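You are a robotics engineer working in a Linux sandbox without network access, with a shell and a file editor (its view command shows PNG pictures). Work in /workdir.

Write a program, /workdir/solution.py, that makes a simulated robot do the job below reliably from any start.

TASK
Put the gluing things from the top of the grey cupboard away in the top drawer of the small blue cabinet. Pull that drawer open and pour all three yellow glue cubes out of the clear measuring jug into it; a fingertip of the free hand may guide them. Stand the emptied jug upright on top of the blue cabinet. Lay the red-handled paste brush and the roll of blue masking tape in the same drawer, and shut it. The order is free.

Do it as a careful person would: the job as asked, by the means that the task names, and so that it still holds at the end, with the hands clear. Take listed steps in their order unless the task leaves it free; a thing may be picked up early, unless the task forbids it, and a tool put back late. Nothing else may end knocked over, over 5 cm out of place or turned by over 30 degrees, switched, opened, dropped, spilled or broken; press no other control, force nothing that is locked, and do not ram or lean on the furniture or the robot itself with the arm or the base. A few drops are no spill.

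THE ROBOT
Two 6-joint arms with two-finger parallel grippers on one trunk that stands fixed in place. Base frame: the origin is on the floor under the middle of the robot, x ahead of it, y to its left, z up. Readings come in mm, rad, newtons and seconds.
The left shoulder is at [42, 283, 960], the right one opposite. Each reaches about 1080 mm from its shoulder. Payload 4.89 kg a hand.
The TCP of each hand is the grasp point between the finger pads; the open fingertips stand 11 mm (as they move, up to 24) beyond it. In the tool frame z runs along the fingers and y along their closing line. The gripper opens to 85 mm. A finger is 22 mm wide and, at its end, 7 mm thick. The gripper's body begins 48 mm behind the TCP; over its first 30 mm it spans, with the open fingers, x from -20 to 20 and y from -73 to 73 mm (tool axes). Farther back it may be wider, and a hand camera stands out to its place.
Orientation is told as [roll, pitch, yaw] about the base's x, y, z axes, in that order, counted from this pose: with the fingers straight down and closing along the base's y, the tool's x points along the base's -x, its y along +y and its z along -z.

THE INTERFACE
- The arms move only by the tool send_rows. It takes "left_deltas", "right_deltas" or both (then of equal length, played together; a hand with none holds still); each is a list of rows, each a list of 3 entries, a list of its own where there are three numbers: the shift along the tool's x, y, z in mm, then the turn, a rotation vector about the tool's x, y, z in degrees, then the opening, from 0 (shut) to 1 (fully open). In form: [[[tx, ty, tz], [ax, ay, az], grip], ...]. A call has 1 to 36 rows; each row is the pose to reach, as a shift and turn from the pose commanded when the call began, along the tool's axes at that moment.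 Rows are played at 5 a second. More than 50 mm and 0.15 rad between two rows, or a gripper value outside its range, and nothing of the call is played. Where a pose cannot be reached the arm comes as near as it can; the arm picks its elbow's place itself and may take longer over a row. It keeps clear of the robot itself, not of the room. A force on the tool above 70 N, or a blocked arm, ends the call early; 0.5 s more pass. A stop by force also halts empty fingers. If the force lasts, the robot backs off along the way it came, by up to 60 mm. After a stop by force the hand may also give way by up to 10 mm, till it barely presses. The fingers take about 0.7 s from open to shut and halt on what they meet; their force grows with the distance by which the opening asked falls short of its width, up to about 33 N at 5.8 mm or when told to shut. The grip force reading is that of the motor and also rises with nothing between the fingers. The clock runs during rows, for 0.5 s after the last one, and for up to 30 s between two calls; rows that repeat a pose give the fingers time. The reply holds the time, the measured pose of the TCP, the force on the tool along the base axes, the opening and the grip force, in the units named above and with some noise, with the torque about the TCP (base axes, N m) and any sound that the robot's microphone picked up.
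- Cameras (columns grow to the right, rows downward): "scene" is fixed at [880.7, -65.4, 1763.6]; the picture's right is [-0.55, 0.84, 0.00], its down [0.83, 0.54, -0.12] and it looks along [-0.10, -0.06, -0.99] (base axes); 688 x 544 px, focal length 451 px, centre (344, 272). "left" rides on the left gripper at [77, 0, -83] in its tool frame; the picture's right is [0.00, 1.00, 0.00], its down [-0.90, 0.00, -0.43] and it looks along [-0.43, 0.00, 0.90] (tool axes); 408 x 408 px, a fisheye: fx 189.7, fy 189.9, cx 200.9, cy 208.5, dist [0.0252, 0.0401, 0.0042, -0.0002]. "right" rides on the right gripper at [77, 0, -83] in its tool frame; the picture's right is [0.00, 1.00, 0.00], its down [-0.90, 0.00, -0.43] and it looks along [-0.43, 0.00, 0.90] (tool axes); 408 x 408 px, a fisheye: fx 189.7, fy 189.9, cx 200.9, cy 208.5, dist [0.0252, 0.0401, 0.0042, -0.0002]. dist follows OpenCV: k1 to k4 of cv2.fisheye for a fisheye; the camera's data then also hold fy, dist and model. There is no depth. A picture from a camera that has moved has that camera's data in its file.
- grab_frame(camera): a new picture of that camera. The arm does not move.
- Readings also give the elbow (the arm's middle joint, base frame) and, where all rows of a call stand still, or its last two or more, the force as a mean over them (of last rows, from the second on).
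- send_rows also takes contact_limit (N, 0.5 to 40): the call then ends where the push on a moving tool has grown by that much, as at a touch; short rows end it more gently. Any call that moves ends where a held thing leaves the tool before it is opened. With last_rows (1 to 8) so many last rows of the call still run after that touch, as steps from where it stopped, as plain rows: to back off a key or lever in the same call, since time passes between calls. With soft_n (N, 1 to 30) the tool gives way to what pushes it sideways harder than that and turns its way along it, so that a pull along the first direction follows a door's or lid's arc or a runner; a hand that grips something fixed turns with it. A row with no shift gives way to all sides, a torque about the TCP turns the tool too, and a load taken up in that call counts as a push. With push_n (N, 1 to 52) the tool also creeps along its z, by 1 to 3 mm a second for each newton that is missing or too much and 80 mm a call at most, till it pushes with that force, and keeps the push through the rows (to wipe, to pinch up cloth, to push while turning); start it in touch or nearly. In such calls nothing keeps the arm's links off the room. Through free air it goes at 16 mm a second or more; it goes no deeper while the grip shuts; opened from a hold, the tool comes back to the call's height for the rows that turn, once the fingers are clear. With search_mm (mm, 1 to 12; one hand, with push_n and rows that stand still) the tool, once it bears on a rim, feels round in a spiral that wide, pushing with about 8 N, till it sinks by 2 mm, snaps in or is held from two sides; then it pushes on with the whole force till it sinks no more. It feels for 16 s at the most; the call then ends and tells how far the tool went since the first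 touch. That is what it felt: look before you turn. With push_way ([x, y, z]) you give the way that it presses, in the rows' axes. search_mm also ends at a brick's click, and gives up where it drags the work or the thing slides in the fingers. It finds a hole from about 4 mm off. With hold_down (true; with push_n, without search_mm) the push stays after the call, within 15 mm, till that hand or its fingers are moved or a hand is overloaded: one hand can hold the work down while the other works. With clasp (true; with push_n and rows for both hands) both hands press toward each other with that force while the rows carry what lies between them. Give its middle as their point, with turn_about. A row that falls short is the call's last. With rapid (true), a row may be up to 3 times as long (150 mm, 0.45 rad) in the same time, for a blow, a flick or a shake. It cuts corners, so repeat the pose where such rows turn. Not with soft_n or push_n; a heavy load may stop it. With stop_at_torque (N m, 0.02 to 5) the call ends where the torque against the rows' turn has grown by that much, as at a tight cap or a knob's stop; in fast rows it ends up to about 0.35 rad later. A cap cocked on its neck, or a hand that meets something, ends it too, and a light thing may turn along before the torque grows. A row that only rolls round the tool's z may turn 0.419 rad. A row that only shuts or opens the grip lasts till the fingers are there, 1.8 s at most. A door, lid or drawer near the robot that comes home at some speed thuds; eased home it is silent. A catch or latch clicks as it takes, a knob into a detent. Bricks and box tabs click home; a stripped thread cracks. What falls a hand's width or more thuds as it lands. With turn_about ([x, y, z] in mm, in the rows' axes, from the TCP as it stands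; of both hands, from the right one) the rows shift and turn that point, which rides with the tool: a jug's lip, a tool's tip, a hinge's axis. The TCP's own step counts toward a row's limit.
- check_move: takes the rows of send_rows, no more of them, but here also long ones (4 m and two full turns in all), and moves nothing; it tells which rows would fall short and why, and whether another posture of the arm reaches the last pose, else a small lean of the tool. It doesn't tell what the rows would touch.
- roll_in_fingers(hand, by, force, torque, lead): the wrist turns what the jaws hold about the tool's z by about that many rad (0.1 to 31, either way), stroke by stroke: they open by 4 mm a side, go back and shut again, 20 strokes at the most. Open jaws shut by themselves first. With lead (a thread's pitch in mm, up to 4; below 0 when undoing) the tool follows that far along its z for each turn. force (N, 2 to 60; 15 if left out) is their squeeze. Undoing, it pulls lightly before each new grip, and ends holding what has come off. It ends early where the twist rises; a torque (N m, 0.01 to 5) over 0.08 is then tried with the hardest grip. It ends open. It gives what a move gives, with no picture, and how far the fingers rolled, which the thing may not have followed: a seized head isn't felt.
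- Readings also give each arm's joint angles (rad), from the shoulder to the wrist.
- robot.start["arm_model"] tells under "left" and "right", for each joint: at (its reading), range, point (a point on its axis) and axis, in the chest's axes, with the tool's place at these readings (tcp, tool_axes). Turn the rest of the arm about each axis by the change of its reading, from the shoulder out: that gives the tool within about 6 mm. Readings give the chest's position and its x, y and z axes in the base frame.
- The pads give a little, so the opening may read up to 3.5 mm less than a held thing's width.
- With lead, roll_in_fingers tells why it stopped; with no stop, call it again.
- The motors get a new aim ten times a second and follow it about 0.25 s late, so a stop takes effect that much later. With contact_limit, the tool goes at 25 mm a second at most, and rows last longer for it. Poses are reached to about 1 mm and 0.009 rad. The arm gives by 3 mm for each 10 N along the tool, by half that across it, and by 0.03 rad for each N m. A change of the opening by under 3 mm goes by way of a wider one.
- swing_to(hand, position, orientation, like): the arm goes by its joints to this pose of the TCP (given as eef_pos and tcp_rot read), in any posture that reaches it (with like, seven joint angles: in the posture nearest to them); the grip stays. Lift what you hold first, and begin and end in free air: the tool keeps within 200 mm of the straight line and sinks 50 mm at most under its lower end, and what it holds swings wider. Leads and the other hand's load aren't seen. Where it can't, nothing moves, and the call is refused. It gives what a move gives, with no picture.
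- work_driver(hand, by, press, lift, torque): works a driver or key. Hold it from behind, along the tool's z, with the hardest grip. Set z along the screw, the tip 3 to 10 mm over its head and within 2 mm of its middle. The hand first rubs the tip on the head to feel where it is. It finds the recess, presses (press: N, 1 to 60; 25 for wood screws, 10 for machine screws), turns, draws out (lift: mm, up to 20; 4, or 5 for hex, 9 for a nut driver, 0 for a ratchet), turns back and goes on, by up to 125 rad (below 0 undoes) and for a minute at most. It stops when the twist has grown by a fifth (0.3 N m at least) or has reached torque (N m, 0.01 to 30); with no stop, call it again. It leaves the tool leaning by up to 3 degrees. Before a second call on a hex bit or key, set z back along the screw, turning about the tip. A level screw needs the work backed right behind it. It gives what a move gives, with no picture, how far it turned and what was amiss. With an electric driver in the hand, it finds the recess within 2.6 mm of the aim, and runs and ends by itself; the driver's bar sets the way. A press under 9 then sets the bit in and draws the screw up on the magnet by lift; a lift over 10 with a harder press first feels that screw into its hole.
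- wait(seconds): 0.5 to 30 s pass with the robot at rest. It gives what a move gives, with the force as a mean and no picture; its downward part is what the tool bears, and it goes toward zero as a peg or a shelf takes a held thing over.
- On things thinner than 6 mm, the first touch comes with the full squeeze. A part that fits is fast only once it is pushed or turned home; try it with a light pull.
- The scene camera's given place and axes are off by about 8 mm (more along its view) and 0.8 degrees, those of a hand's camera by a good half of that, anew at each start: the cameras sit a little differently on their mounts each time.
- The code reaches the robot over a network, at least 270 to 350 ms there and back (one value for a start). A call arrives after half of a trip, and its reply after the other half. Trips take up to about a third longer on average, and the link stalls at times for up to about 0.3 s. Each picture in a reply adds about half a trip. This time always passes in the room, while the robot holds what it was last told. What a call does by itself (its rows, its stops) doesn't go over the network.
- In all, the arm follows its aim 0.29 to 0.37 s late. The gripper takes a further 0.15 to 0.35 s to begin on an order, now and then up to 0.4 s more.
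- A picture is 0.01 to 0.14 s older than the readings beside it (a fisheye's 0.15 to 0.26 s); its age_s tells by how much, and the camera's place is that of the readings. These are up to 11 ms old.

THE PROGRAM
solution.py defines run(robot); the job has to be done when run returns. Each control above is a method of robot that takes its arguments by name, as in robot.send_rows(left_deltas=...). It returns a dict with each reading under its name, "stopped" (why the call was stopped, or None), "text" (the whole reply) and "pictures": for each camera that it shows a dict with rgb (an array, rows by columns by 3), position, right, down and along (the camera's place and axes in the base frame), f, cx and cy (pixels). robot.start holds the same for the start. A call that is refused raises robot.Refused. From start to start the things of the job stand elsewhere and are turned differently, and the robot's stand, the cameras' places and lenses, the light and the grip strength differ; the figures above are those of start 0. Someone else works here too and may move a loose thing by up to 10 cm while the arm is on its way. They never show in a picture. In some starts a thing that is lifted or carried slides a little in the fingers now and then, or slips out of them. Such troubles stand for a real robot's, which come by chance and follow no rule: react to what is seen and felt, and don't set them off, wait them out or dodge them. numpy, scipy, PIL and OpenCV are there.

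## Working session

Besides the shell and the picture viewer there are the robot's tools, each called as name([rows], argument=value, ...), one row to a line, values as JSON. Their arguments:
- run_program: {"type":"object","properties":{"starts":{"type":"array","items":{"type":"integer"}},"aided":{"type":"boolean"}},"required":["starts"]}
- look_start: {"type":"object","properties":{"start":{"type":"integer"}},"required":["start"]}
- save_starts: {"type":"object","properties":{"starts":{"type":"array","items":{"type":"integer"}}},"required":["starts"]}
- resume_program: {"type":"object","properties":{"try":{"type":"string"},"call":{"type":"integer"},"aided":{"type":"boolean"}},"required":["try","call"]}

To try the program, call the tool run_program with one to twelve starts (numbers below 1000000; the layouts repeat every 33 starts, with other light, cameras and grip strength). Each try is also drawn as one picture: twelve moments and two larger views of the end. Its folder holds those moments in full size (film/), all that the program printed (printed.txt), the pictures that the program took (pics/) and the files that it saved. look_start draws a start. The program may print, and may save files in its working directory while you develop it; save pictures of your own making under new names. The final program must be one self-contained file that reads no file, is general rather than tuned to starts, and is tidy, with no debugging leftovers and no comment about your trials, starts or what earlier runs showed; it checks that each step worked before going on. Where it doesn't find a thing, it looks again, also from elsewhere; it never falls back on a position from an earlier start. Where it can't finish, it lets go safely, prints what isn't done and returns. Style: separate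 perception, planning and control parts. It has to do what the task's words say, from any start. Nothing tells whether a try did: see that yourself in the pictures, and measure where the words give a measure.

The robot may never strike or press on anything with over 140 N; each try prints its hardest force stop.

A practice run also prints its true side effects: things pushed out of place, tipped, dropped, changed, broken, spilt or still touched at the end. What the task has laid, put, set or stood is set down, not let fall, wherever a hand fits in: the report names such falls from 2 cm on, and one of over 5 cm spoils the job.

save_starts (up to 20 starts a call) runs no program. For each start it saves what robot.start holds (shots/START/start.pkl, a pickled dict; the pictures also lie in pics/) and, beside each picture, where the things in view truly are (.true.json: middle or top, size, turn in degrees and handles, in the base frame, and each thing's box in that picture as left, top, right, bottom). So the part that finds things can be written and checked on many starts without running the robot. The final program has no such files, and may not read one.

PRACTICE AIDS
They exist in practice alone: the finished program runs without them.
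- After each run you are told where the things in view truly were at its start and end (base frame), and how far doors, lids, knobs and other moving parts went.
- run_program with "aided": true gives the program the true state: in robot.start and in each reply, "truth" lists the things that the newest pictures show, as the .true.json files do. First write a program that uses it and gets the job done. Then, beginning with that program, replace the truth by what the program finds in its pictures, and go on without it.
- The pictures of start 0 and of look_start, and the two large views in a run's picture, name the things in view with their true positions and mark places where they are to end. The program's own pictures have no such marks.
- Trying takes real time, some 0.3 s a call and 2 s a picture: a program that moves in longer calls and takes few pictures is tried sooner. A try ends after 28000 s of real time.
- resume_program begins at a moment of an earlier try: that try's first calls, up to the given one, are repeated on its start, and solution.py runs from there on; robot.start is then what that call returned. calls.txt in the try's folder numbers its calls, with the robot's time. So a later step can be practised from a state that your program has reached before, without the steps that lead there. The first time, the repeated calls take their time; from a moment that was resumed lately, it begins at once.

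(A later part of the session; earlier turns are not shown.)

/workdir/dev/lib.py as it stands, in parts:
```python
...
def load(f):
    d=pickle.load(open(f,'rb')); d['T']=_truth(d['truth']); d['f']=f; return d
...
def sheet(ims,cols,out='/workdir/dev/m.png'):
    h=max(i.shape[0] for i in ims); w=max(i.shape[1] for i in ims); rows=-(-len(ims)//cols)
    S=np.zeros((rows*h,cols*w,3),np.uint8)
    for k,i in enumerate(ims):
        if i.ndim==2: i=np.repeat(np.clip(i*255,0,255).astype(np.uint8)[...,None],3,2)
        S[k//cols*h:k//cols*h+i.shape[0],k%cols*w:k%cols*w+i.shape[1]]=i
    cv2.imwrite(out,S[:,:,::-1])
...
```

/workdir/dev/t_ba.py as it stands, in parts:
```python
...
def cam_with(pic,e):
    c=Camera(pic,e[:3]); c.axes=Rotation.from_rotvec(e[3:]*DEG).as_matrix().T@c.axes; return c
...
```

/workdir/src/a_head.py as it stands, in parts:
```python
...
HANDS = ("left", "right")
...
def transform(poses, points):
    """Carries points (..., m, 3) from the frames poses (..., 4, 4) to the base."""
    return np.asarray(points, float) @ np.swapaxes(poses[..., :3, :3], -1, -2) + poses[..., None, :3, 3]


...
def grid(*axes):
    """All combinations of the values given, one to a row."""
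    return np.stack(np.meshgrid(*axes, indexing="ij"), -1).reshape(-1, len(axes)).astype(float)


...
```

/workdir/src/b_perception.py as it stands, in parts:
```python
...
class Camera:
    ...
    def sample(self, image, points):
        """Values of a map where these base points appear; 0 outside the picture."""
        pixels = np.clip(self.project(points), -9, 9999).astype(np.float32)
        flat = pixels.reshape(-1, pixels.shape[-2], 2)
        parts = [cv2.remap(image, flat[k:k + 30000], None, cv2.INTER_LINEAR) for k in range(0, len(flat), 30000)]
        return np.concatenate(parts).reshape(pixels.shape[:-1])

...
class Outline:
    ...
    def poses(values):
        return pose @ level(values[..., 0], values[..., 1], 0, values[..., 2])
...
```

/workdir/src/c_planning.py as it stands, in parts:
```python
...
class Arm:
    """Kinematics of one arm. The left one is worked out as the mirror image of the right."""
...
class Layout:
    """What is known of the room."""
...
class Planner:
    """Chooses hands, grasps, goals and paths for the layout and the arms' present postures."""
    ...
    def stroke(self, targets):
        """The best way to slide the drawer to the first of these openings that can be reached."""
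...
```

```bash
cd /workdir && cat > dev/t_ba4.py <<'EOF'
exec(open('/workdir/dev/t_ba.py').read().split("run=sys.argv[1]")[0])
E={'left':np.array([0.05,5.49,1.61,-0.28,0.05,-0.07]),'right':np.array([0.8,-1.5,2,0.2,-0.5,0.1])}
ims=[]
for n,z in ((39,596),(77,596),(39,516),(77,574),(7,620),(74,620)):
    d=load(f'/workdir/runs/008_start0/l{n:03d}.pkl'); c=cam_with(d['pic'],E[d['cam']]); now=d['T']['now']
    xs=np.arange(-260-now,-160,0.55) if z<620 else np.arange(-230,-230+400*0.55,0.55); ys=np.arange(-160,160,0.55)
    P=transform(d['T']['cab'],grid(xs,ys,[z])).reshape(len(xs),len(ys),3)
    im=np.stack([c.sample(np.ascontiguousarray(c.rgb[...,k]),P) for k in range(3)],-1); im=(255*(im/200).clip(0,1)**0.6).astype(np.uint8)
    for y in (-140,-117,-108,-100,0,100,108,117,140): im[::8,int((y+160)/0.55)]=(255,255,0)
    for x in (-200,-200-now,-185-now): 
        if 0<=x-xs[0]<len(xs)*0.55: im[int((x-xs[0])/0.55),::8]=(255,255,0)
    ims.append(im)
sheet(ims[:4],2)
EOF
python3 dev/t_ba4.py; sed -n 126,215p runs/008_start0/log.txt | grep -v "send\|swin" | cut -c1-150
```

```text
99 look right look<survey_drawer<locate jug[870, 192, 620]97/0 brush[546, 173, 515]169/0 tape[1019, -277, 800]149/0 298.2
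     find_opening 298.0 0.1s
     find_cubes (3, [[435.0, 295.0, 516.0], [485.0, 239.0, 516.0], [487.0, 289.0, 516.0]], [[486.0, 237.0, 531.0], [439.0, 294.0, 527.0], [488.0, 290.
     found brush [550, 173, 516] 169 err (-4.1,-0.6,0.1)
102 look right look<survey_cupboard<locate jug[870, 192, 620]97/0 brush[546, 173, 515]169/0 tape[1019, -277, 800]149/0 298.2
     found tape [1017, -283, 800] 0 err (-0.9,6.2,-148.7)
     find_clutter [([996.0, -699.0, 800.0], [64.0, 99.0, 50.0])] 0.0s
     delivery ('right', 1, 1.2, 'lean', 24, '') 0.1s
105 look right look<_track<_take jug[870, 192, 620]97/0 brush[546, 173, 515]169/0 tape[1019, -277, 800]149/0 298.2
     found tape [1021, -279, 800] 36 err (-2.3,0.8,-112.7)
107 look right look<_track<_take jug[870, 192, 620]97/0 brush[546, 173, 515]169/0 tape[986, -216, 800]150/0 298.2
     found tape [995, -229, 800] 36 err (-13.8,6.9,-113.7)
!! SETBACK the tape is no longer where it was
110 look right look<survey_cupboard<locate jug[870, 192, 620]97/0 brush[546, 173, 515]169/0 tape[986, -216, 800]150/0 298.2
     found tape [984, -223, 800] 0 err (-2.1,7.3,-149.7)
     find_clutter [([995.0, -699.0, 800.0], [64.0, 98.0, 50.0])] 0.0s
     delivery ('right', 1, 0.8, 'lean', 12, '') 0.3s
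112 look right look<_track<_take jug[870, 192, 620]97/0 brush[546, 173, 515]169/0 tape[986, -216, 800]150/0 298.2
     found tape [988, -218, 800] 54 err (-2.3,0.5,-95.7)
114 look right look<_track<_take jug[870, 192, 620]97/0 brush[546, 173, 515]169/0 tape[986, -216, 800]150/0 298.2
     found tape [989, -217, 800] 54 err (-2.9,-0.2,-95.7)
125 look right look<survey_drawer<locate jug[870, 192, 620]97/0 brush[546, 174, 515]169/0 tape[627, 242, 515]168/0 298.2
     find_opening 294.0 0.1s
     find_cubes (3, [[444.0, 290.0, 516.0], [490.0, 234.0, 516.0], [492.0, 287.0, 516.0]], [[486.0, 237.0, 531.0], [439.0, 294.0, 527.0], [488.0, 290.
     found brush [556, 169, 516] 169 err (-10.4,3.1,0.1)
     found tape [631, 239, 516] 0 err (-4.6,1.9,-167.7)
!! SETBACK the hand touched something on its way to the drawer's bar
!! SETBACK the hand touched something on its way to the drawer's bar
!! SETBACK the hand touched something on its way to the drawer's bar
!! SETBACK the hand touched something on its way to the drawer's bar
!! SETBACK the hand touched something on its way to the drawer's bar
153 look right look<shut_drawer<attempt jug[870, 192, 620]97/0 brush[843, 174, 515]169/0 tape[924, 242, 515]168/0 -0.0
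     find_opening 14.0 0.1s
!! SETBACK the drawer is not shut
```

View /workdir/dev/m.png

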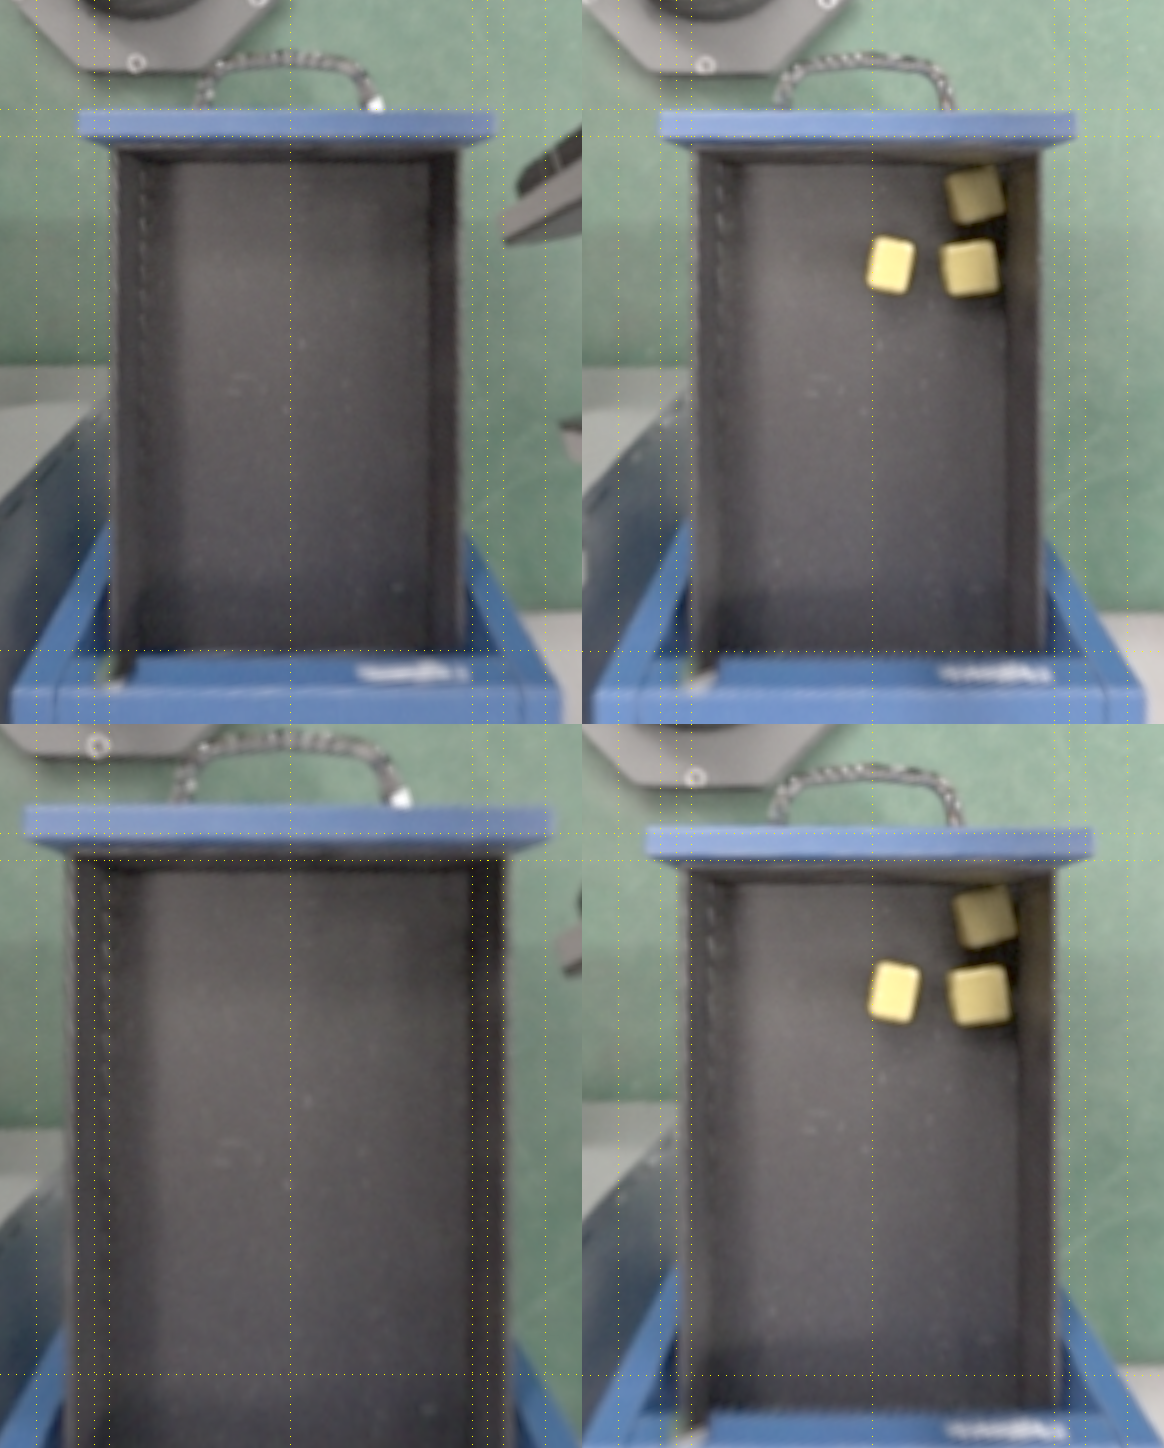

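```bash
cd /workdir && sed -n '120,129p;160,169p;175,206p' runs/008_start0/log.txt | cut -c1-175; python3 - <<'EOF'
exec(open('/workdir/dev/lib.py').read().split("if __name__")[0])
d=load('/workdir/runs/008_start0/l125.pkl'); L=Layout(**d['layout']); L.opening=294
s=pickle.load(open('/workdir/shots/0/start.pkl','rb')); arms={h:Arm(h,s['arm_model'][h],np.array(s['chest position'])) for h in HANDS}
P=Planner(arms,L,lambda h:np.array(d['last'][h+'_joint angles'])[Arm.JOINTS]); st=P.stroke([0]); print(st.hand,st.wrist,st.poses[0],L.cabinet)
EOF
```

```text
89 t308.5 r send 8 feel<_take<_deliver [830, -447, 824] w 78.6 F [0.3, -0.4, 0.1] T [-0.01, -0.03, 0.03] 
90 t311.0 r send 1 grip<_take<_deliver [830, -447, 824] w 51.1 F [0.2, 0.5, 2.0] T [-0.03, -0.07, 0.0] 
91 t312.9 r send 4 move<_take<_deliver [829, -447, 869] w 51.1 F [-1.5, -0.2, 0.1] T [0.0, 0.0, 0.03] 
92 t319.6 r send 28 move<_set_down<_deliver [702, -191, 869] w 51.1 F [0.5, 0.2, -0.2] T [0.01, -0.03, 0.03] 
93 t326.0 r send 27 move<_set_down<_deliver [572, 66, 869] w 51.1 F [-0.5, -0.4, -1.6] T [0.03, -0.01, -0.01] 
94 t332.6 r send 27 move<_set_down<_deliver [513, 178, 559] w 51.1 F [0.4, -0.3, -0.8] T [0.01, 0.03, 0.0] 
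95 t335.8 r send 10 feel<_set_down<_deliver [516, 179, 540] w 51.1 F [0.9, 0.7, 1.5] T [0.01, -0.09, 0.01] stopped in row 10 (right hand): the force on the tool changed by as 
96 t337.4 r send 1 grip<_let_go<_set_down [515, 183, 539] w 60.1 F [1.1, 14.6, -4.0] T [-0.26, 0.06, 0.08] 
97 t340.2 r send 9 move<_leave<_let_go [514, 178, 670] w 62.0 F [0.4, 0.7, -0.7] T [-0.04, 0.03, 0.01] 
98 t344.5 r send 15 move<travel<_travel [474, 278, 806] w 62.0 F [0.6, -0.2, 0.5] T [0.01, 0.02, 0.0] 
115 t390.5 r send 2 move<_take<_deliver [944, -198, 864] w 47.9 F [0.8, 0.0, -1.0] T [0.04, -0.01, -0.02] 
116 t393.1 r send 8 feel<_take<_deliver [949, -193, 830] w 47.9 F [-0.1, 0.2, 0.2] T [-0.04, -0.02, 0.04] 
117 t395.7 r send 1 grip<_take<_deliver [949, -192, 830] w 19.0 F [-0.7, -0.5, 1.7] T [-0.01, 0.08, 0.01] 
118 t397.5 r send 4 move<_take<_deliver [948, -192, 874] w 19.0 F [0.3, 0.5, -1.0] T [0.0, 0.05, -0.01] 
119 t402.4 r send 19 move<_set_down<_deliver [634, 190, 872] w 19.0 F [0.1, 0.4, -1.1] T [0.01, 0.06, 0.0] 
120 t407.1 r send 18 move<_set_down<_deliver [578, 251, 564] w 19.0 F [0.0, 0.0, -1.2] T [0.02, 0.03, -0.02] 
121 t410.3 r send 10 feel<_set_down<_deliver [582, 253, 546] w 19.0 F [-0.1, -0.2, 0.6] T [0.01, 0.03, 0.02] stopped in row 10 (right hand): the force on the tool changed by a
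122 t412.4 r send 1 grip<_let_go<_set_down [581, 253, 546] w 32.7 F [0.1, -0.4, 0.1] T [0.01, 0.01, 0.04] 
123 t415.3 r send 9 move<_leave<_let_go [582, 254, 675] w 32.7 F [0.0, -0.4, 0.2] T [0.01, 0.01, -0.01] 
124 t420.9 r send 22 move<travel<_travel [495, 144, 813] w 32.7 F [-0.3, -0.4, 0.0] T [-0.01, -0.02, 0.0] 
126 t425.6 r send 12 move<travel<_travel [340, 207, 672] w 32.7 F [1.1, -1.4, 0.1] T [0.0, -0.01, 0.03] 
127 t427.6 r send 1 grip<_come_before<_slide_drawer [341, 207, 672] w 34.5 F [-0.2, -0.7, -0.5] T [0.01, 0.04, 0.03] 
128 t429.0 r send 2 move<_slide_drawer<shut_drawer [351, 210, 608] w 34.5 F [0.2, 0.0, 0.3] T [0.04, 0.01, 0.02] 
129 t431.9 r send 1 feel<_slide_drawer<shut_drawer [359, 209, 569] w 34.5 F [-0.5, -0.8, 0.9] T [0.03, -0.07, -0.03] stopped in row 1 (right hand): the force on the tool chang
!! SETBACK the hand touched something on its way to the drawer's bar
130 t434.2 r send 6 move<_leave<recover [340, 210, 677] w 34.5 F [0.1, -0.6, 0.0] T [-0.02, -0.03, 0.02] 
131 t435.8 r send 2 move<_slide_drawer<shut_drawer [353, 210, 609] w 34.5 F [0.4, 0.1, 0.6] T [0.01, 0.02, 0.0] 
132 t438.9 r send 2 feel<_slide_drawer<shut_drawer [358, 210, 567] w 34.5 F [0.3, 0.3, 0.5] T [0.05, -0.01, -0.01] stopped in row 2 (right hand): the force on the tool changed
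!! SETBACK the hand touched something on its way to the drawer's bar
133 t441.2 r send 6 move<_leave<recover [339, 210, 676] w 34.5 F [0.3, -0.5, -0.8] T [0.0, 0.01, 0.0] 
134 t442.9 r send 2 move<_slide_drawer<shut_drawer [352, 210, 607] w 34.5 F [-0.4, 0.7, -0.1] T [0.03, -0.01, -0.03] 
135 t445.9 r send 1 feel<_slide_drawer<shut_drawer [358, 210, 566] w 34.5 F [-0.7, 0.0, 1.4] T [-0.05, -0.09, -0.02] stopped in row 1 (right hand): the force on the tool chang
!! SETBACK the hand touched something on its way to the drawer's bar
136 t448.2 r send 6 move<_leave<recover [340, 209, 675] w 34.5 F [0.5, 1.1, -0.6] T [0.01, 0.01, 0.02] 
137 t449.6 r send 1 move<travel<_travel [340, 209, 671] w 34.5 F [0.6, 0.2, -0.2] T [0.04, -0.01, 0.02] 
138 t451.1 r send 2 move<_slide_drawer<shut_drawer [351, 210, 608] w 34.5 F [0.1, 0.0, 0.4] T [0.01, -0.01, -0.01] 
139 t454.1 r send 1 feel<_slide_drawer<shut_drawer [359, 208, 566] w 34.5 F [-0.6, -0.4, -0.3] T [-0.05, -0.05, -0.03] stopped in row 1 (right hand): the force on the tool cha
!! SETBACK the hand touched something on its way to the drawer's bar
140 t456.4 r send 6 move<_leave<recover [341, 209, 675] w 34.5 F [0.1, -1.0, 0.9] T [0.0, 0.02, 0.01] 
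141 t458.2 r send 2 move<_slide_drawer<shut_drawer [350, 209, 607] w 34.5 F [-0.4, -0.9, -0.5] T [-0.02, -0.01, 0.01] 
142 t461.3 r send 1 feel<_slide_drawer<shut_drawer [359, 208, 566] w 34.5 F [-0.4, -0.8, 0.8] T [0.01, -0.03, 0.01] stopped in row 1 (right hand): the force on the tool change
!! SETBACK the hand touched something on its way to the drawer's bar
143 t463.6 r send 6 move<_leave<recover [340, 211, 675] w 34.5 F [0.5, -0.2, 0.1] T [-0.01, 0.02, 0.03] 
144 t465.3 r send 2 move<_slide_drawer<shut_drawer [353, 210, 607] w 34.5 F [-0.1, -0.1, 0.1] T [0.01, -0.03, 0.0] 
145 t468.1 r send 1 feel<_slide_drawer<shut_drawer [357, 210, 563] w 34.5 F [0.7, -1.0, -0.2] T [-0.01, -0.04, 0.0] 
146 t469.9 r send 1 grip<_slide_drawer<shut_drawer [358, 210, 564] w 13.4 F [0.7, 0.8, 0.8] T [-0.05, -0.01, 0.45] 
147 t471.8 r send 1 grip<_slide_drawer<shut_drawer [358, 210, 564] w 15.3 F [-0.2, -0.7, -0.6] T [-0.03, -0.04, 0.0] 
148 t484.1 r send 24 feel<_slide_drawer<shut_drawer [637, 212, 562] w 15.8 F [-1.5, -1.2, -2.2] T [-0.03, 0.02, 0.04] 
149 t487.1 r send 11 feel<_slide_drawer<shut_drawer [651, 210, 560] w 15.8 F [-0.8, 0.5, -2.3] T [-0.03, 0.03, -0.01] stopped in row 11 (right hand): the force on the tool cha
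150 t489.2 r send 1 grip<_slide_drawer<shut_drawer [651, 210, 561] w 34.4 F [0.3, 0.0, 0.3] T [0.01, 0.0, 0.02] 
151 t491.5 r send 6 move<_leave<_slide_drawer [589, 209, 652] w 34.4 F [-0.1, -0.5, 0.2] T [0.0, -0.03, -0.01] 
152 t496.3 r send 18 move<travel<_travel [614, 144, 810] w 34.4 F [0.3, 0.0, -0.2] T [0.02, 0.01, -0.02] 
right 1 [[ -0.01   0.98   0.17 359.41]
 [  1.     0.01   0.   209.68]
 [ -0.     0.17  -0.98 563.82]
 [  0.     0.     0.     1.  ]] [[  1.    -0.01   0.   895.48]
 [  0.01   1.     0.   212.78]
 [  0.     0.     1.     0.  ]
 [  0.     0.     0.     1.  ]]
```

```bash
cd /workdir; wc -l src/* dev/*; cat src/a_head.py; cat dev/build.sh; cat dev/wrap.py
```

```text
    148 src/a_head.py
    337 src/b_perception.py
    675 src/c_planning.py
    390 src/d_control.py
     36 dev/base0.py
      6 dev/build.sh
     37 dev/cam.py
     21 dev/kin.py
     29 dev/lib.py
  11067 dev/m.png
  17122 dev/m1.png
  20173 dev/m2.png
     15 dev/mont.py
     17 dev/o1.txt
     14 dev/o2.txt
     22 dev/st.py
     37 dev/t_ba.py
      9 dev/t_ba2.py
     15 dev/t_ba3.py
     13 dev/t_ba4.py
     15 dev/t_dbg.py
     25 dev/t_perc.py
     35 dev/t_plan.py
      9 dev/tab.py
     70 dev/wrap.py
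  50337 total
"""Puts the gluing things away in the top drawer of the blue cabinet.

The parts are: geometry, perception (pictures to poses), planning (poses to
collision-free paths) and control (paths to robot calls, and the job itself).
Lengths are in mm, angles in rad, poses are 4x4 matrices in the base frame.
"""
import itertools
import math
from dataclasses import dataclass, field
from functools import cached_property

import cv2
import numpy as np
from scipy.sparse.csgraph import dijkstra
from scipy.spatial.transform import Rotation

DEG = math.pi / 180
HANDS = ("left", "right")

# Furniture. The cabinet's frame lies on the floor under its middle, x into it.
CABINET_DEPTH, CABINET_WIDTH, CABINET_TOP = 400.0, 280.0, 620.0
CABINET_FRONT = -CABINET_DEPTH / 2
CUPBOARD_TOP = 800.0
CUPBOARD_X, CUPBOARD_Y = (-220.0, 205.0), (-1028.0, -218.0)
WALL_X = 208.0

# The top drawer, shut, in the cabinet's frame.
BAR_X, BAR_Z, BAR_THICKNESS = -240.0, 552.0, 12.0
PANEL_THICKNESS, PANEL_HALF_WIDTH, PANEL_BOTTOM, PANEL_TOP = 15.0, 117.0, 502.0, 596.0
DRAWER_FLOOR, DRAWER_RIM = 516.0, 575.0
DRAWER_HALF_WIDTH, DRAWER_LENGTH = 100.0, 342.0

# Loose things. Their frames lie in the middle of their foot.
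TAPE_RADIUS, TAPE_CORE_RADIUS, TAPE_HOLE_RADIUS, TAPE_HEIGHT = 56.0, 41.0, 38.0, 25.0
# Brush: x runs from the handle to the bristles; (x, half width) along the handle.
BRUSH_HANDLE = ((-110, 0), (-105, 9), (-95, 13), (-80, 14.5), (-60, 13), (-35, 9.5),
                (-20, 12), (0, 19), (18, 24.5))
BRUSH_FERRULE_END, BRUSH_END, BRUSH_HALF_WIDTH, BRUSH_HEIGHT = 56.0, 110.0, 25.5, 17.0
# Jug: x runs from the handle to the spout.
JUG_HEIGHT, JUG_RIM_RADIUS, JUG_FOOT_RADIUS, JUG_LIP = 145.0, 60.0, 50.0, 76.0
STRAP_X, STRAP_WIDTH, STRAP_THICKNESS, STRAP_BOTTOM, STRAP_TOP = -95.0, 22.0, 9.5, 32.0, 136.0
CUBE_SIDE, CUBE_HEIGHT, CUBE_COUNT = 32.0, 24.0, 3
CLUTTER_HEIGHT = 50.0

# Gripper.
FULL_OPENING, PAD_HALF_WIDTH, PAD_LENGTH = 85.0, 11.0, 37.0


class Setback(Exception):
    """A step did not work out; the text tells which."""


# ======================================================================
# Geometry
# ======================================================================

def shift(x=0.0, y=0.0, z=0.0):
    """Translations; the arguments may be arrays."""
    x, y, z = np.broadcast_arrays(x, y, z)
    poses = np.tile(np.eye(4), x.shape + (1, 1))
    poses[..., :3, 3] = np.stack([x, y, z], -1)
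    return poses


def turn(axis, angle):
    """Rotations about "x", "y" or "z"; the angle may be an array."""
    angle = np.asarray(angle, float)
    i, j = {"x": (1, 2), "y": (2, 0), "z": (0, 1)}[axis]
    poses = np.tile(np.eye(4), angle.shape + (1, 1))
    poses[..., i, i] = poses[..., j, j] = np.cos(angle)
    poses[..., j, i], poses[..., i, j] = np.sin(angle), -np.sin(angle)
    return poses


def level(x, y, z, yaw):
    """Upright poses."""
    return shift(x, y, z) @ turn("z", yaw)


def inverse(poses):
    return np.linalg.inv(poses)


def transform(poses, points):
    """Carries points (..., m, 3) from the frames poses (..., 4, 4) to the base."""
    return np.asarray(points, float) @ np.swapaxes(poses[..., :3, :3], -1, -2) + poses[..., None, :3, 3]


def place_of(poses):
    return poses[..., :3, 3]


def yaw_of(poses):
    return np.arctan2(poses[..., 1, 0], poses[..., 0, 0])


def wrapped(angle):
    return (angle + math.pi) % (2 * math.pi) - math.pi


def unit(vectors):
    return vectors / (np.linalg.norm(vectors, axis=-1, keepdims=True) + 1e-9)


def dot(a, b):
    return (a * b).sum(-1)


def grid(*axes):
    """All combinations of the values given, one to a row."""
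    return np.stack(np.meshgrid(*axes, indexing="ij"), -1).reshape(-1, len(axes)).astype(float)


def span(low, high, step):
    """Values from low to high, both included, at most step apart."""
    return np.linspace(low, high, max(1, math.ceil(abs(high - low) / step)) + 1)


def circle(radius, z, count):
    angles = np.arange(count) * 2 * math.pi / count
    return np.stack([radius * np.cos(angles), radius * np.sin(angles), np.full(count, z)], -1)


def gap(a, b):
    """Distance and angle between two poses."""
    angle = Rotation.from_matrix(a[:3, :3].T @ b[:3, :3]).magnitude()
    return float(np.linalg.norm(place_of(a) - place_of(b))), float(angle)


def straight(a, b, step, step_angle=0.1):
    """Poses on the straight way from a (left out) to b."""
    distance, angle = gap(a, b)
    count = max(1, math.ceil(distance / step), math.ceil(angle / step_angle))
    parts = np.arange(1, count + 1)[:, None] / count
    rotation = Rotation.from_matrix(a[:3, :3].T @ b[:3, :3]).as_rotvec()
    poses = np.tile(np.eye(4), (count, 1, 1))
    poses[:, :3, :3] = a[:3, :3] @ Rotation.from_rotvec(parts * rotation).as_matrix()
    poses[:, :3, 3] = place_of(a) + parts * (place_of(b) - place_of(a))
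    return poses


def fingertip(width):
    """How far the fingertips stand beyond the TCP at this opening."""
    return math.sqrt(57.2 ** 2 - (width / 2 - 5.1) ** 2) - 32.3


FINGERS_DOWN = turn("y", math.pi)

#!/bin/bash
# build.sh final | build.sh dev "'jug',"
cd /workdir
cat src/a_head.py <(echo) src/b_perception.py <(echo) src/c_planning.py <(echo) src/d_control.py > solution.py
if [ "$1" = dev ]; then cat dev/wrap.py >> solution.py; echo "TRUTH_FOR=($2)" >> solution.py; fi
python3 -m py_compile solution.py && wc -l solution.py; rm -rf __pycache__


# ---- development wrapper ----
import pickle as _pk, sys as _sys, time as _tm, traceback as _tb
_D={'n':0,'T':{},'log':open('log.txt','w'),'job':None}
def _log(*a):
    print(*a,file=_D['log'],flush=True)
def _truth(tr):
    o={'cubes':[]}
    for t in tr or []:
        n=t['name']
        if n=='drawer cabinet top': o['cab']=level(*t['top'][:2],0,(t['yaw']+90)*DEG)
        if n=='top drawer': o['now']=t['now']
        if n=='jelly glue cube': o['cubes'].append(t['centre'])
        for k,m in (('tape','masking tape'),('brush','paste brush'),('jug','measuring jug')):
            if n==m:
                o[k]=level(*t['centre'][:2],t['foot_top_z'][0],t.get('yaw',0)*DEG); o[k+'_tilt']=t.get('tilt')
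                if k=='jug': o[k]=o[k]@turn('z',math.pi)@shift(15.5,0,0)
    return o
def _err(p,t):
    e=inverse(t)@p; return f"({e[0,3]:.1f},{e[1,3]:.1f},{yaw_of(e)/DEG:.1f})"
def _who():
    f=_sys._getframe(2); o=[]
    while f and len(o)<3:
        n=f.f_code.co_name
        if n not in('_play','_call','<lambda>','<genexpr>','<listcomp>','_look_at','w'): o.append(n)
        f=f.f_back
    return '<'.join(o)
class _Spy:
    def __init__(s,r): s.r=r; s.start=r.start; s.Refused=r.Refused; s.last=r.start
    def __getattr__(s,name):
        fn=getattr(s.r,name)
        def w(**k):
            who=_who(); r=fn(**k); _D['n']+=1; n=_D['n']
            if name=='grab_frame':
                T=_truth(r.get('truth')); _D['T']=T; c=k['camera']; j=_D['job']
                _pk.dump(dict(pic=r['pictures'][c],truth=r.get('truth'),who=who,cam=c,last={a:b for a,b in s.last.items() if a not in('pictures','truth')},off=_D.get('body') and _D['body'].camera_offsets.get(c),
                              layout=j and dict(vars(j.layout))),open(f'l{n:03d}.pkl','wb'))
                _log(n,'look',c,who,' '.join(f"{a}{place_of(T[a]).round().astype(int).tolist()}{yaw_of(T[a])/DEG:.0f}/{T[a+'_tilt']}" for a in('jug','brush','tape') if a in T),T.get('now',''))
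            else:
                s.last=r; h=k.get('hand') or ('left' if 'left_deltas' in k else 'right')
                heard=[l for l in r['text'].split('\n') if 'heard' in l]
                _log(n,f"t{r['t']}",h[0],name[:4],len(k.get(h+'_deltas',[])),who,np.round(r[h+'_eef_pos']).astype(int).tolist(),'w',r[h+'_grip_width'],'F',r[h+'_contact_force'],'T',r[h+'_wrist_torque'],(r['stopped'] or '')[:110],*heard)
            return r
        return w
def _wrap_finder(name,fn):
    def f(camera,area,*a,**k):
        p=fn(camera,area,*a,**k); T=_D['T']
        if name in TRUTH_FOR and name in T: p=T[name] if area.contains(T[name]) else None
        if p is not None: _log('     found',name,place_of(p).round().astype(int).tolist(),f'{yaw_of(p)/DEG:.0f}','err '+_err(p,T[name]) if name in T else '')
        return p
    return f
for _k in list(FINDERS): FINDERS[_k]=_wrap_finder(_k,FINDERS[_k])
def _logged(fn,fmt):
    def f(*a,**k):
        t=_tm.process_time(); r=fn(*a,**k); _log('    ',fn.__name__,fmt(r),f'{_tm.process_time()-t:.1f}s'); return r
    return f
find_opening=_logged(find_opening,str)
find_cubes=_logged(find_cubes,lambda r:(r[1],[place_of(b[0]).round().tolist() for b in r[0]],_D['T'].get('cubes')))
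find_clutter=_logged(find_clutter,lambda r:[(place_of(b[0]).round().tolist(),np.round(b[2]).tolist()) for b in r])
refine_cabinet=_logged(refine_cabinet,lambda r:(place_of(r[0]).round().tolist(),round(r[1],2),_err(r[0],_D['T']['cab']) if 'cab' in _D['T'] else ''))
Planner.delivery=_logged(Planner.delivery,lambda r:(r[0].grip.hand,r[0].grip.wrist,round(float(r[0].cost),1),'lean',round(math.degrees(math.acos(-r[0].grip.hold[2,2]))),'crowded' if r[1].crowded else ''))
_ji,_bi,_si=Job.__init__,Body.__init__,Setback.__init__
def _j(s,*a): _ji(s,*a); _D['job']=s
def _b(s,*a): _bi(s,*a); _D['body']=s; _log('offsets',{h:s.camera_offsets[h].round(1).tolist() for h in HANDS})
def _s(s,*a): _si(s,*a); _log('!! SETBACK',*a)
Job.__init__,Body.__init__,Setback.__init__=_j,_b,_s
_run=run
def run(robot):
    _run(_Spy(robot))
```

```bash
cd /workdir; cat src/b_perception.py
```

```text
# ======================================================================
# Perception
# ======================================================================

def ramp(values, low, high):
    return np.clip((values - low) / (high - low), 0, 1).astype(np.float32)


class Camera:
    """One picture, with its projection and its maps of colour evidence (0 to 1)."""

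    def __init__(self, picture, offset=(0.0, 0.0, 0.0)):
        self.rgb = np.asarray(picture["rgb"], np.float32)
        self.axes = np.array([picture["right"], picture["down"], picture["along"]], float)
        self.position = np.array(picture["position"], float) + np.asarray(offset) @ self.axes
        self.focal = np.array([picture["f"], picture.get("fy", picture["f"])], float)
        self.centre = np.array([picture["cx"], picture["cy"]], float)
        self.distortion = picture["dist"] if picture.get("model") == "fisheye" else None

    def project(self, points):
        local = (points - self.position) @ self.axes.T
        if self.distortion is None:
            scale = 1 / np.maximum(local[..., 2], 1e-3)
        else:
            radius = np.hypot(local[..., 0], local[..., 1]) + 1e-9
            angle = np.arctan2(radius, local[..., 2])
            scale = angle * np.polyval([*self.distortion[::-1], 1], angle ** 2) / radius
        return self.centre + self.focal * local[..., :2] * scale[..., None]

    def sample(self, image, points):
        """Values of a map where these base points appear; 0 outside the picture."""
        pixels = np.clip(self.project(points), -9, 9999).astype(np.float32)
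        flat = pixels.reshape(-1, pixels.shape[-2], 2)
        parts = [cv2.remap(image, flat[k:k + 30000], None, cv2.INTER_LINEAR) for k in range(0, len(flat), 30000)]
        return np.concatenate(parts).reshape(pixels.shape[:-1])

    @cached_property
    def clear(self):
        """1 where the picture shows the room, 0 on a fisheye's dark corners and at the hand's own fingers."""
        rows, columns = np.indices(self.rgb.shape[:2])
        across, down = (columns - self.centre[0]) / self.focal[0], (rows - self.centre[1]) / self.focal[1]
        hidden = (np.hypot(across, down) > 1.1) | (down > 0.1)
        return 1 - (hidden & (self.distortion is not None)).astype(np.float32)

    @cached_property
    def _logs(self):
        """Logarithms of the three channels, with the colour cast taken out."""
        logs = np.log(cv2.GaussianBlur(self.rgb, (0, 0), 0.7) + 8)
        tint = logs - logs.mean(-1, keepdims=True)
        greyish = (np.ptp(logs, axis=-1) < 0.25) & (self.rgb.mean(-1) > 70)
        if greyish.sum() > 2000:
            logs = logs - np.median(tint[greyish], axis=0)
        return np.moveaxis(logs, -1, 0)

    @cached_property
    def brightness(self):
        return self._logs.mean(0).astype(np.float32)

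    @cached_property
    def blue(self):
        r, g, b = self._logs
        return ramp(np.minimum(b - r - 0.12, 1.6 * (b - g - 0.08)), 0.05, 0.45)

    @cached_property
    def red(self):
        r, g, b = self._logs
        return ramp(np.minimum(r - g, r - b) - np.maximum(g - b - 0.15, 0), 0.2, 0.7)

    @cached_property
    def yellow(self):
        r, g, b = self._logs
        return ramp(g - b - 1.5 * np.abs(r - g - 0.06), 0.1, 0.3)


class Outline:
    """Points on a thing's edges. Each counts where just one of its two faces is seen."""

    def __init__(self, points, tangents, outward, first, second):
        self.points, self.tangents, self.outward, self.first, self.second = (
            np.array(part, float) for part in np.broadcast_arrays(points, tangents, outward, first, second))

    def __add__(self, other):
        return Outline(*(np.concatenate(pair) for pair in zip(vars(self).values(), vars(other).values())))

    @staticmethod
    def edge(points, first, second):
        first, second = np.broadcast_arrays(np.asarray(first, float), np.asarray(second, float))
        return Outline(points, np.cross(first, second), first + second, first, second)

    @staticmethod
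    def border(corners, normal, step):
        """A flat patch; its corners run anticlockwise about the normal, the last side is left open."""
        corners, normal = np.array(corners, float), np.array(normal, float)
        parts = []
        for a, b in zip(corners[:-1], corners[1:]):
            count = max(1, round(np.linalg.norm(b - a) / step))
            points = a + (np.arange(count)[:, None] + 0.5) / count * (b - a)
            parts.append(Outline(points, unit(b - a), np.cross(unit(b - a), normal), normal, -normal))
        return sum(parts[1:], parts[0])

    @staticmethod
    def box(low, high, step):
        """The upper and the upright edges of a box."""
        bounds, axes, parts = np.array([low, high], float), np.eye(3), []
        for along in range(3):
            i, j = (along + 1) % 3, (along + 2) % 3
            for a, b in itertools.product((0, 1), repeat=2):
                if (i, a) == (2, 0) or (j, b) == (2, 0):
                    continue
                marks = span(bounds[0, along], bounds[1, along], step)
                points = (bounds[a, i] * axes[i] + bounds[b, j] * axes[j]
                          + (marks[:-1] + marks[1:])[:, None] / 2 * axes[along])
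                parts.append(Outline.edge(points, (2 * a - 1) * axes[i], (2 * b - 1) * axes[j]))
        return sum(parts[1:], parts[0])

    def _seen_from(self, camera, poses):
        """For each pose and point: whether it counts, and a step of one pixel outward."""
        view = transform(inverse(poses), camera.position[None]) - self.points
        counts = (dot(view, self.first) > 0) != (dot(view, self.second) > 0)
        across = unit(np.cross(self.tangents, view))
        across *= np.sign(dot(across, self.outward))[..., None]
        return counts, across * np.linalg.norm(view, axis=-1, keepdims=True) / camera.focal[0]

    def contrast(self, camera, image, poses, pixels=0.0, width=0.0):
        """Mean of inside minus outside, taken this many pixels plus mm from the outline."""
        counts, across = self._seen_from(camera, poses)
        across = pixels * across + width * unit(across)
        inside = camera.sample(image, transform(poses, self.points - across))
        outside_points = transform(poses, self.points + across)
        framed = camera.sample(np.ones_like(image), outside_points) > 0.99
        steps = np.clip(inside - camera.sample(image, outside_points), -1, 1)
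        return (steps * counts * framed).sum(-1) / np.maximum(counts.sum(-1), 1)


def climb(score, start, steps, rounds=3):
    """Searches ever finer grids for the values with the best score; gives both."""
    best, steps = np.array(start, float), np.array(steps, float)
    offsets = grid(*[np.arange(-2, 3)] * len(best))
    for _ in range(rounds):
        values = best + offsets * steps
        scores = score(values)
        best, steps = values[np.argmax(scores)], steps / 2.5
    return best, float(scores.max())


def climb_level(score, pose, step, step_angle, rounds=3):
    """Like climb, for the place and yaw of an upright thing."""
    def poses(values):
        return pose @ level(values[..., 0], values[..., 1], 0, values[..., 2])
    best, value = climb(lambda values: score(poses(values)), (0, 0, 0), (step, step, step_angle), rounds)
    return poses(best), value


def hand_camera_offset(picture, tool):
    """Where a hand's camera truly sits, from the pads of its open fingers (camera axes)."""
    camera = Camera(picture)
    tip, sides = fingertip(FULL_OPENING), []
    for side in (-1, 1):
        corners = [(-1, tip - PAD_LENGTH), (-1, tip), (1, tip), (1, tip - PAD_LENGTH)][::side]
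        sides.append(Outline.border([(x * PAD_HALF_WIDTH, side * FULL_OPENING / 2, z) for x, z in corners],
                                    (0, side, 0), 1.5))
    pads = sides[0] + sides[1]

    def score(offsets):
        poses = shift(*(-offsets @ camera.axes).T) @ tool
        return pads.contrast(camera, -2 * camera.brightness, poses, pixels=1.5)

    offsets = grid(*[span(-12, 12, 1.5)] * 3)
    offset, value = climb(score, offsets[np.argmax(score(offsets))], (0.7, 0.7, 0.7), 2)
    return offset if value > 0.25 else np.zeros(3)


class Area:
    """A level rectangle in some frame, onto which pictures are laid out like a map."""
    CELL = 2.5

    def __init__(self, frame, xs, ys, z):
        self.frame, self.xs, self.ys, self.z = frame, xs, ys, z
        self.x, self.y = np.arange(*xs, self.CELL), np.arange(*ys, self.CELL)

    def map(self, camera, image, height):
        points = transform(self.frame, grid(self.x, self.y, [self.z + height]))
        return camera.sample(image, points.reshape(len(self.x), len(self.y), 3))

    def pose(self, row, column, yaw=0.0):
        return self.frame @ level(self.xs[0] + row * self.CELL, self.ys[0] + column * self.CELL, self.z, yaw)

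    def contains(self, pose, margin=0.0):
        x, y, z = place_of(inverse(self.frame) @ pose)
        return (self.xs[0] + margin <= x <= self.xs[1] - margin and self.ys[0] + margin <= y <= self.ys[1] - margin
                and abs(z - self.z) < 40)

    def inner(self, margin):
        return Area(self.frame, np.add(self.xs, (margin, -margin)), np.add(self.ys, (margin, -margin)), self.z)

    def near(self, pose, reach):
        """The square round a pose on this area."""
        x, y, _ = place_of(inverse(self.frame) @ pose)
        return Area(self.frame, (x - reach, x + reach), (y - reach, y + reach), self.z)

    def blobs(self, mask, least_size, height):
        """Boxes (frame, low corner, high corner) of this height round the patches of a map, and their sizes."""
        mask = cv2.morphologyEx(mask.astype(np.uint8), cv2.MORPH_OPEN, np.ones((3, 3), np.uint8))
        count, labels, stats, _ = cv2.connectedComponentsWithStats(mask)
        boxes, sizes = [], []
        for label in range(1, count):
            size = stats[label, cv2.CC_STAT_AREA] * self.CELL ** 2
            if size >= least_size:
                middle, sides, angle = cv2.minAreaRect(np.argwhere(labels == label).astype(np.float32))
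                x, y = (np.array(sides) + 1) * self.CELL / 2
                boxes.append((self.pose(*middle, angle * DEG), (-x, -y, 0), (x, y, height)))
                sizes.append(size)
        return boxes, sizes

    def match(self, layers, reach, yaws=(0.0,)):
        """Best pose and score for pairs of a map and a function that weighs places on the thing."""
        marks = np.arange(-round(reach / self.CELL), round(reach / self.CELL) + 1) * self.CELL
        x, y = np.meshgrid(marks, marks, indexing="ij")
        best = (-np.inf, None)
        for yaw in yaws:
            along, across = x * math.cos(yaw) + y * math.sin(yaw), y * math.cos(yaw) - x * math.sin(yaw)
            total = 0
            for image, weigh in layers:
                kernel = weigh(along, across).astype(np.float32)
                total = total + cv2.filter2D(image, -1, kernel / kernel.clip(0).sum(), borderType=cv2.BORDER_CONSTANT)
            row, column = np.unravel_index(np.argmax(total), total.shape)
            if total[row, column] > best[0]:
                best = (float(total[row, column]), self.pose(row, column, yaw))
        return best[1], best[0] / len(layers)


def cabinet_outline(step):
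    return Outline.box((CABINET_FRONT, -CABINET_WIDTH / 2, 60), (-CABINET_FRONT, CABINET_WIDTH / 2, CABINET_TOP), step)


def refine_cabinet(cameras, pose):
    """The cabinet's pose near the one given, and how well its outline fits."""
    outline = cabinet_outline(20)
    for step, angle, pixels, width in ((10, 2 * DEG, 1, 14), (3, 0.7 * DEG, 2, 3), (1, 0.3 * DEG, 1.5, 0)):
        pose, value = climb_level(
            lambda poses: sum(outline.contrast(c, c.blue, poses, pixels, width) for c in cameras) / len(cameras),
            pose, step, angle, 2)
    return pose, value


def find_cabinet(cameras):
    """The pose of the blue cabinet, its front toward the robot, or None."""
    floor = Area(np.eye(4), (0, 1500), (-1200, 1200), CABINET_TOP)
    blue = sum(floor.map(camera, camera.blue, 0) for camera in cameras)
    seed, _ = floor.match([(blue, lambda x, y: np.hypot(x, y) < CABINET_WIDTH / 2)], CABINET_WIDTH / 2)
    x, y, yaw = grid(span(-200, 200, 25), span(-200, 200, 25), np.arange(-90, 90, 9) * DEG).T
    poses = seed @ level(x, y, -CABINET_TOP, yaw + math.atan2(seed[1, 3], seed[0, 3]))
    outline = cabinet_outline(110)
    scores = sum(outline.contrast(camera, camera.blue, poses, width=30) for camera in cameras)
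    pose, value = refine_cabinet(cameras, poses[np.argmax(scores)])
    if dot(pose[:3, 0], place_of(pose)) < 0:
        pose = pose @ turn("z", math.pi)
    return pose if value > 0.08 else None


def find_tape(camera, area):
    """The pose of the roll of tape lying on this area, or None."""
    def weigh(x, y):
        radius = np.hypot(x, y)
        return (1.0 * (abs(radius - 48.5) < 7.5) - 1.0 * (abs(radius - 31) < 8) - 0.45 * (abs(radius - 78) < 6))

    pose, value = area.match([(area.map(camera, camera.blue, TAPE_HEIGHT), weigh)], 85)
    if value < 0.3:
        return None
    radial = circle(1, 0, 48)
    core = circle(TAPE_CORE_RADIUS, TAPE_HEIGHT, 48)[::-1]
    outline = (Outline.edge(circle(TAPE_RADIUS, TAPE_HEIGHT, 48), (0, 0, 1), radial)
               + Outline.edge(circle(TAPE_RADIUS, 0, 48), (0, 0, -1), radial)
               + Outline.border([*core, core[0]], (0, 0, 1), 6))
    best, value = climb(lambda xy: outline.contrast(camera, camera.blue, pose @ shift(*xy.T), 1.5, 1), (0, 0), (3, 3))
    return pose @ shift(*best) if value > 0.25 else None


def brush_half_width(x):
    return np.interp(x, *zip(*BRUSH_HANDLE, (BRUSH_END, BRUSH_HALF_WIDTH)), left=-99, right=-99)


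def find_brush(camera, area):
    """The pose of the brush lying on this area, or None."""
    shoulder = BRUSH_HANDLE[-1][0]

    def weigh(x, y):
        handle = (abs(y) < brush_half_width(x)) & (x < shoulder)
        around = (abs(y) < 38) & (x > BRUSH_HANDLE[0][0] - 15) & (x < shoulder + 20)
        return 1.0 * handle - 0.6 * (around & ~handle)

    red = area.map(camera, camera.red, BRUSH_HEIGHT / 2)
    pose, value = area.match([(red, weigh)], 130, np.arange(0, 360, 6) * DEG)
    if value < 0.3:
        return None
    corners = [(x, -y, BRUSH_HEIGHT / 2) for x, y in BRUSH_HANDLE]
    corners += [(x, y, BRUSH_HEIGHT / 2) for x, y in BRUSH_HANDLE[::-1]]
    outline = Outline.border(corners, (0, 0, 1), 4)
    pose, value = climb_level(lambda poses: outline.contrast(camera, camera.red, poses, 1.5, 3), pose, 2, 2 * DEG)
    return pose if value > 0.25 else None



def find_cubes(camera, area):
    """Boxes round the cubes on this area, and about how many cubes they hold."""
    boxes, sizes = area.blobs(area.map(camera, camera.yellow, CUBE_HEIGHT / 2) > 0.5, 200, CUBE_SIDE)
    return boxes, sum(max(1, round(size / (1.1 * CUBE_SIDE ** 2))) for size in sizes)


def find_clutter(camera, area, things):
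    """Boxes round the dark things on this area, other than those at the poses given."""
    seen = area.map(camera, camera.clear, 0) > 0.99
    brightness = area.map(camera, camera.brightness, 0)
    dark = seen & (brightness < np.median(brightness[seen]) - 0.45) if seen.any() else seen
    points = transform(area.frame, grid(area.x, area.y, [area.z]))
    for name, pose in things.items():
        x, y, _ = transform(inverse(pose), points).T
        covered = (abs(x) < BRUSH_END + 25) & (abs(y) < 48) if name == "brush" else np.hypot(x, y) < 85
        dark &= ~covered.reshape(dark.shape)
    return area.blobs(dark, 1500, CLUTTER_HEIGHT)[0]


def find_opening(camera, cabinet):
    """How far the top drawer stands open, from the outline of its front."""
    panel = Outline.box((CABINET_FRONT, -PANEL_HALF_WIDTH, PANEL_BOTTOM),
                        (CABINET_FRONT + PANEL_THICKNESS, PANEL_HALF_WIDTH, PANEL_TOP), 10)
    openings = span(0, 325, 1)
    scores = panel.contrast(camera, camera.blue, cabinet @ shift(-openings), 1.5, 2)
    return float(openings[np.argmax(scores)]) if scores.max() > 0.2 else 0.0


def find_jug(camera, area):
    return None


FINDERS = {"jug": lambda c, a: find_jug(c, a), "brush": find_brush, "tape": find_tape}
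```

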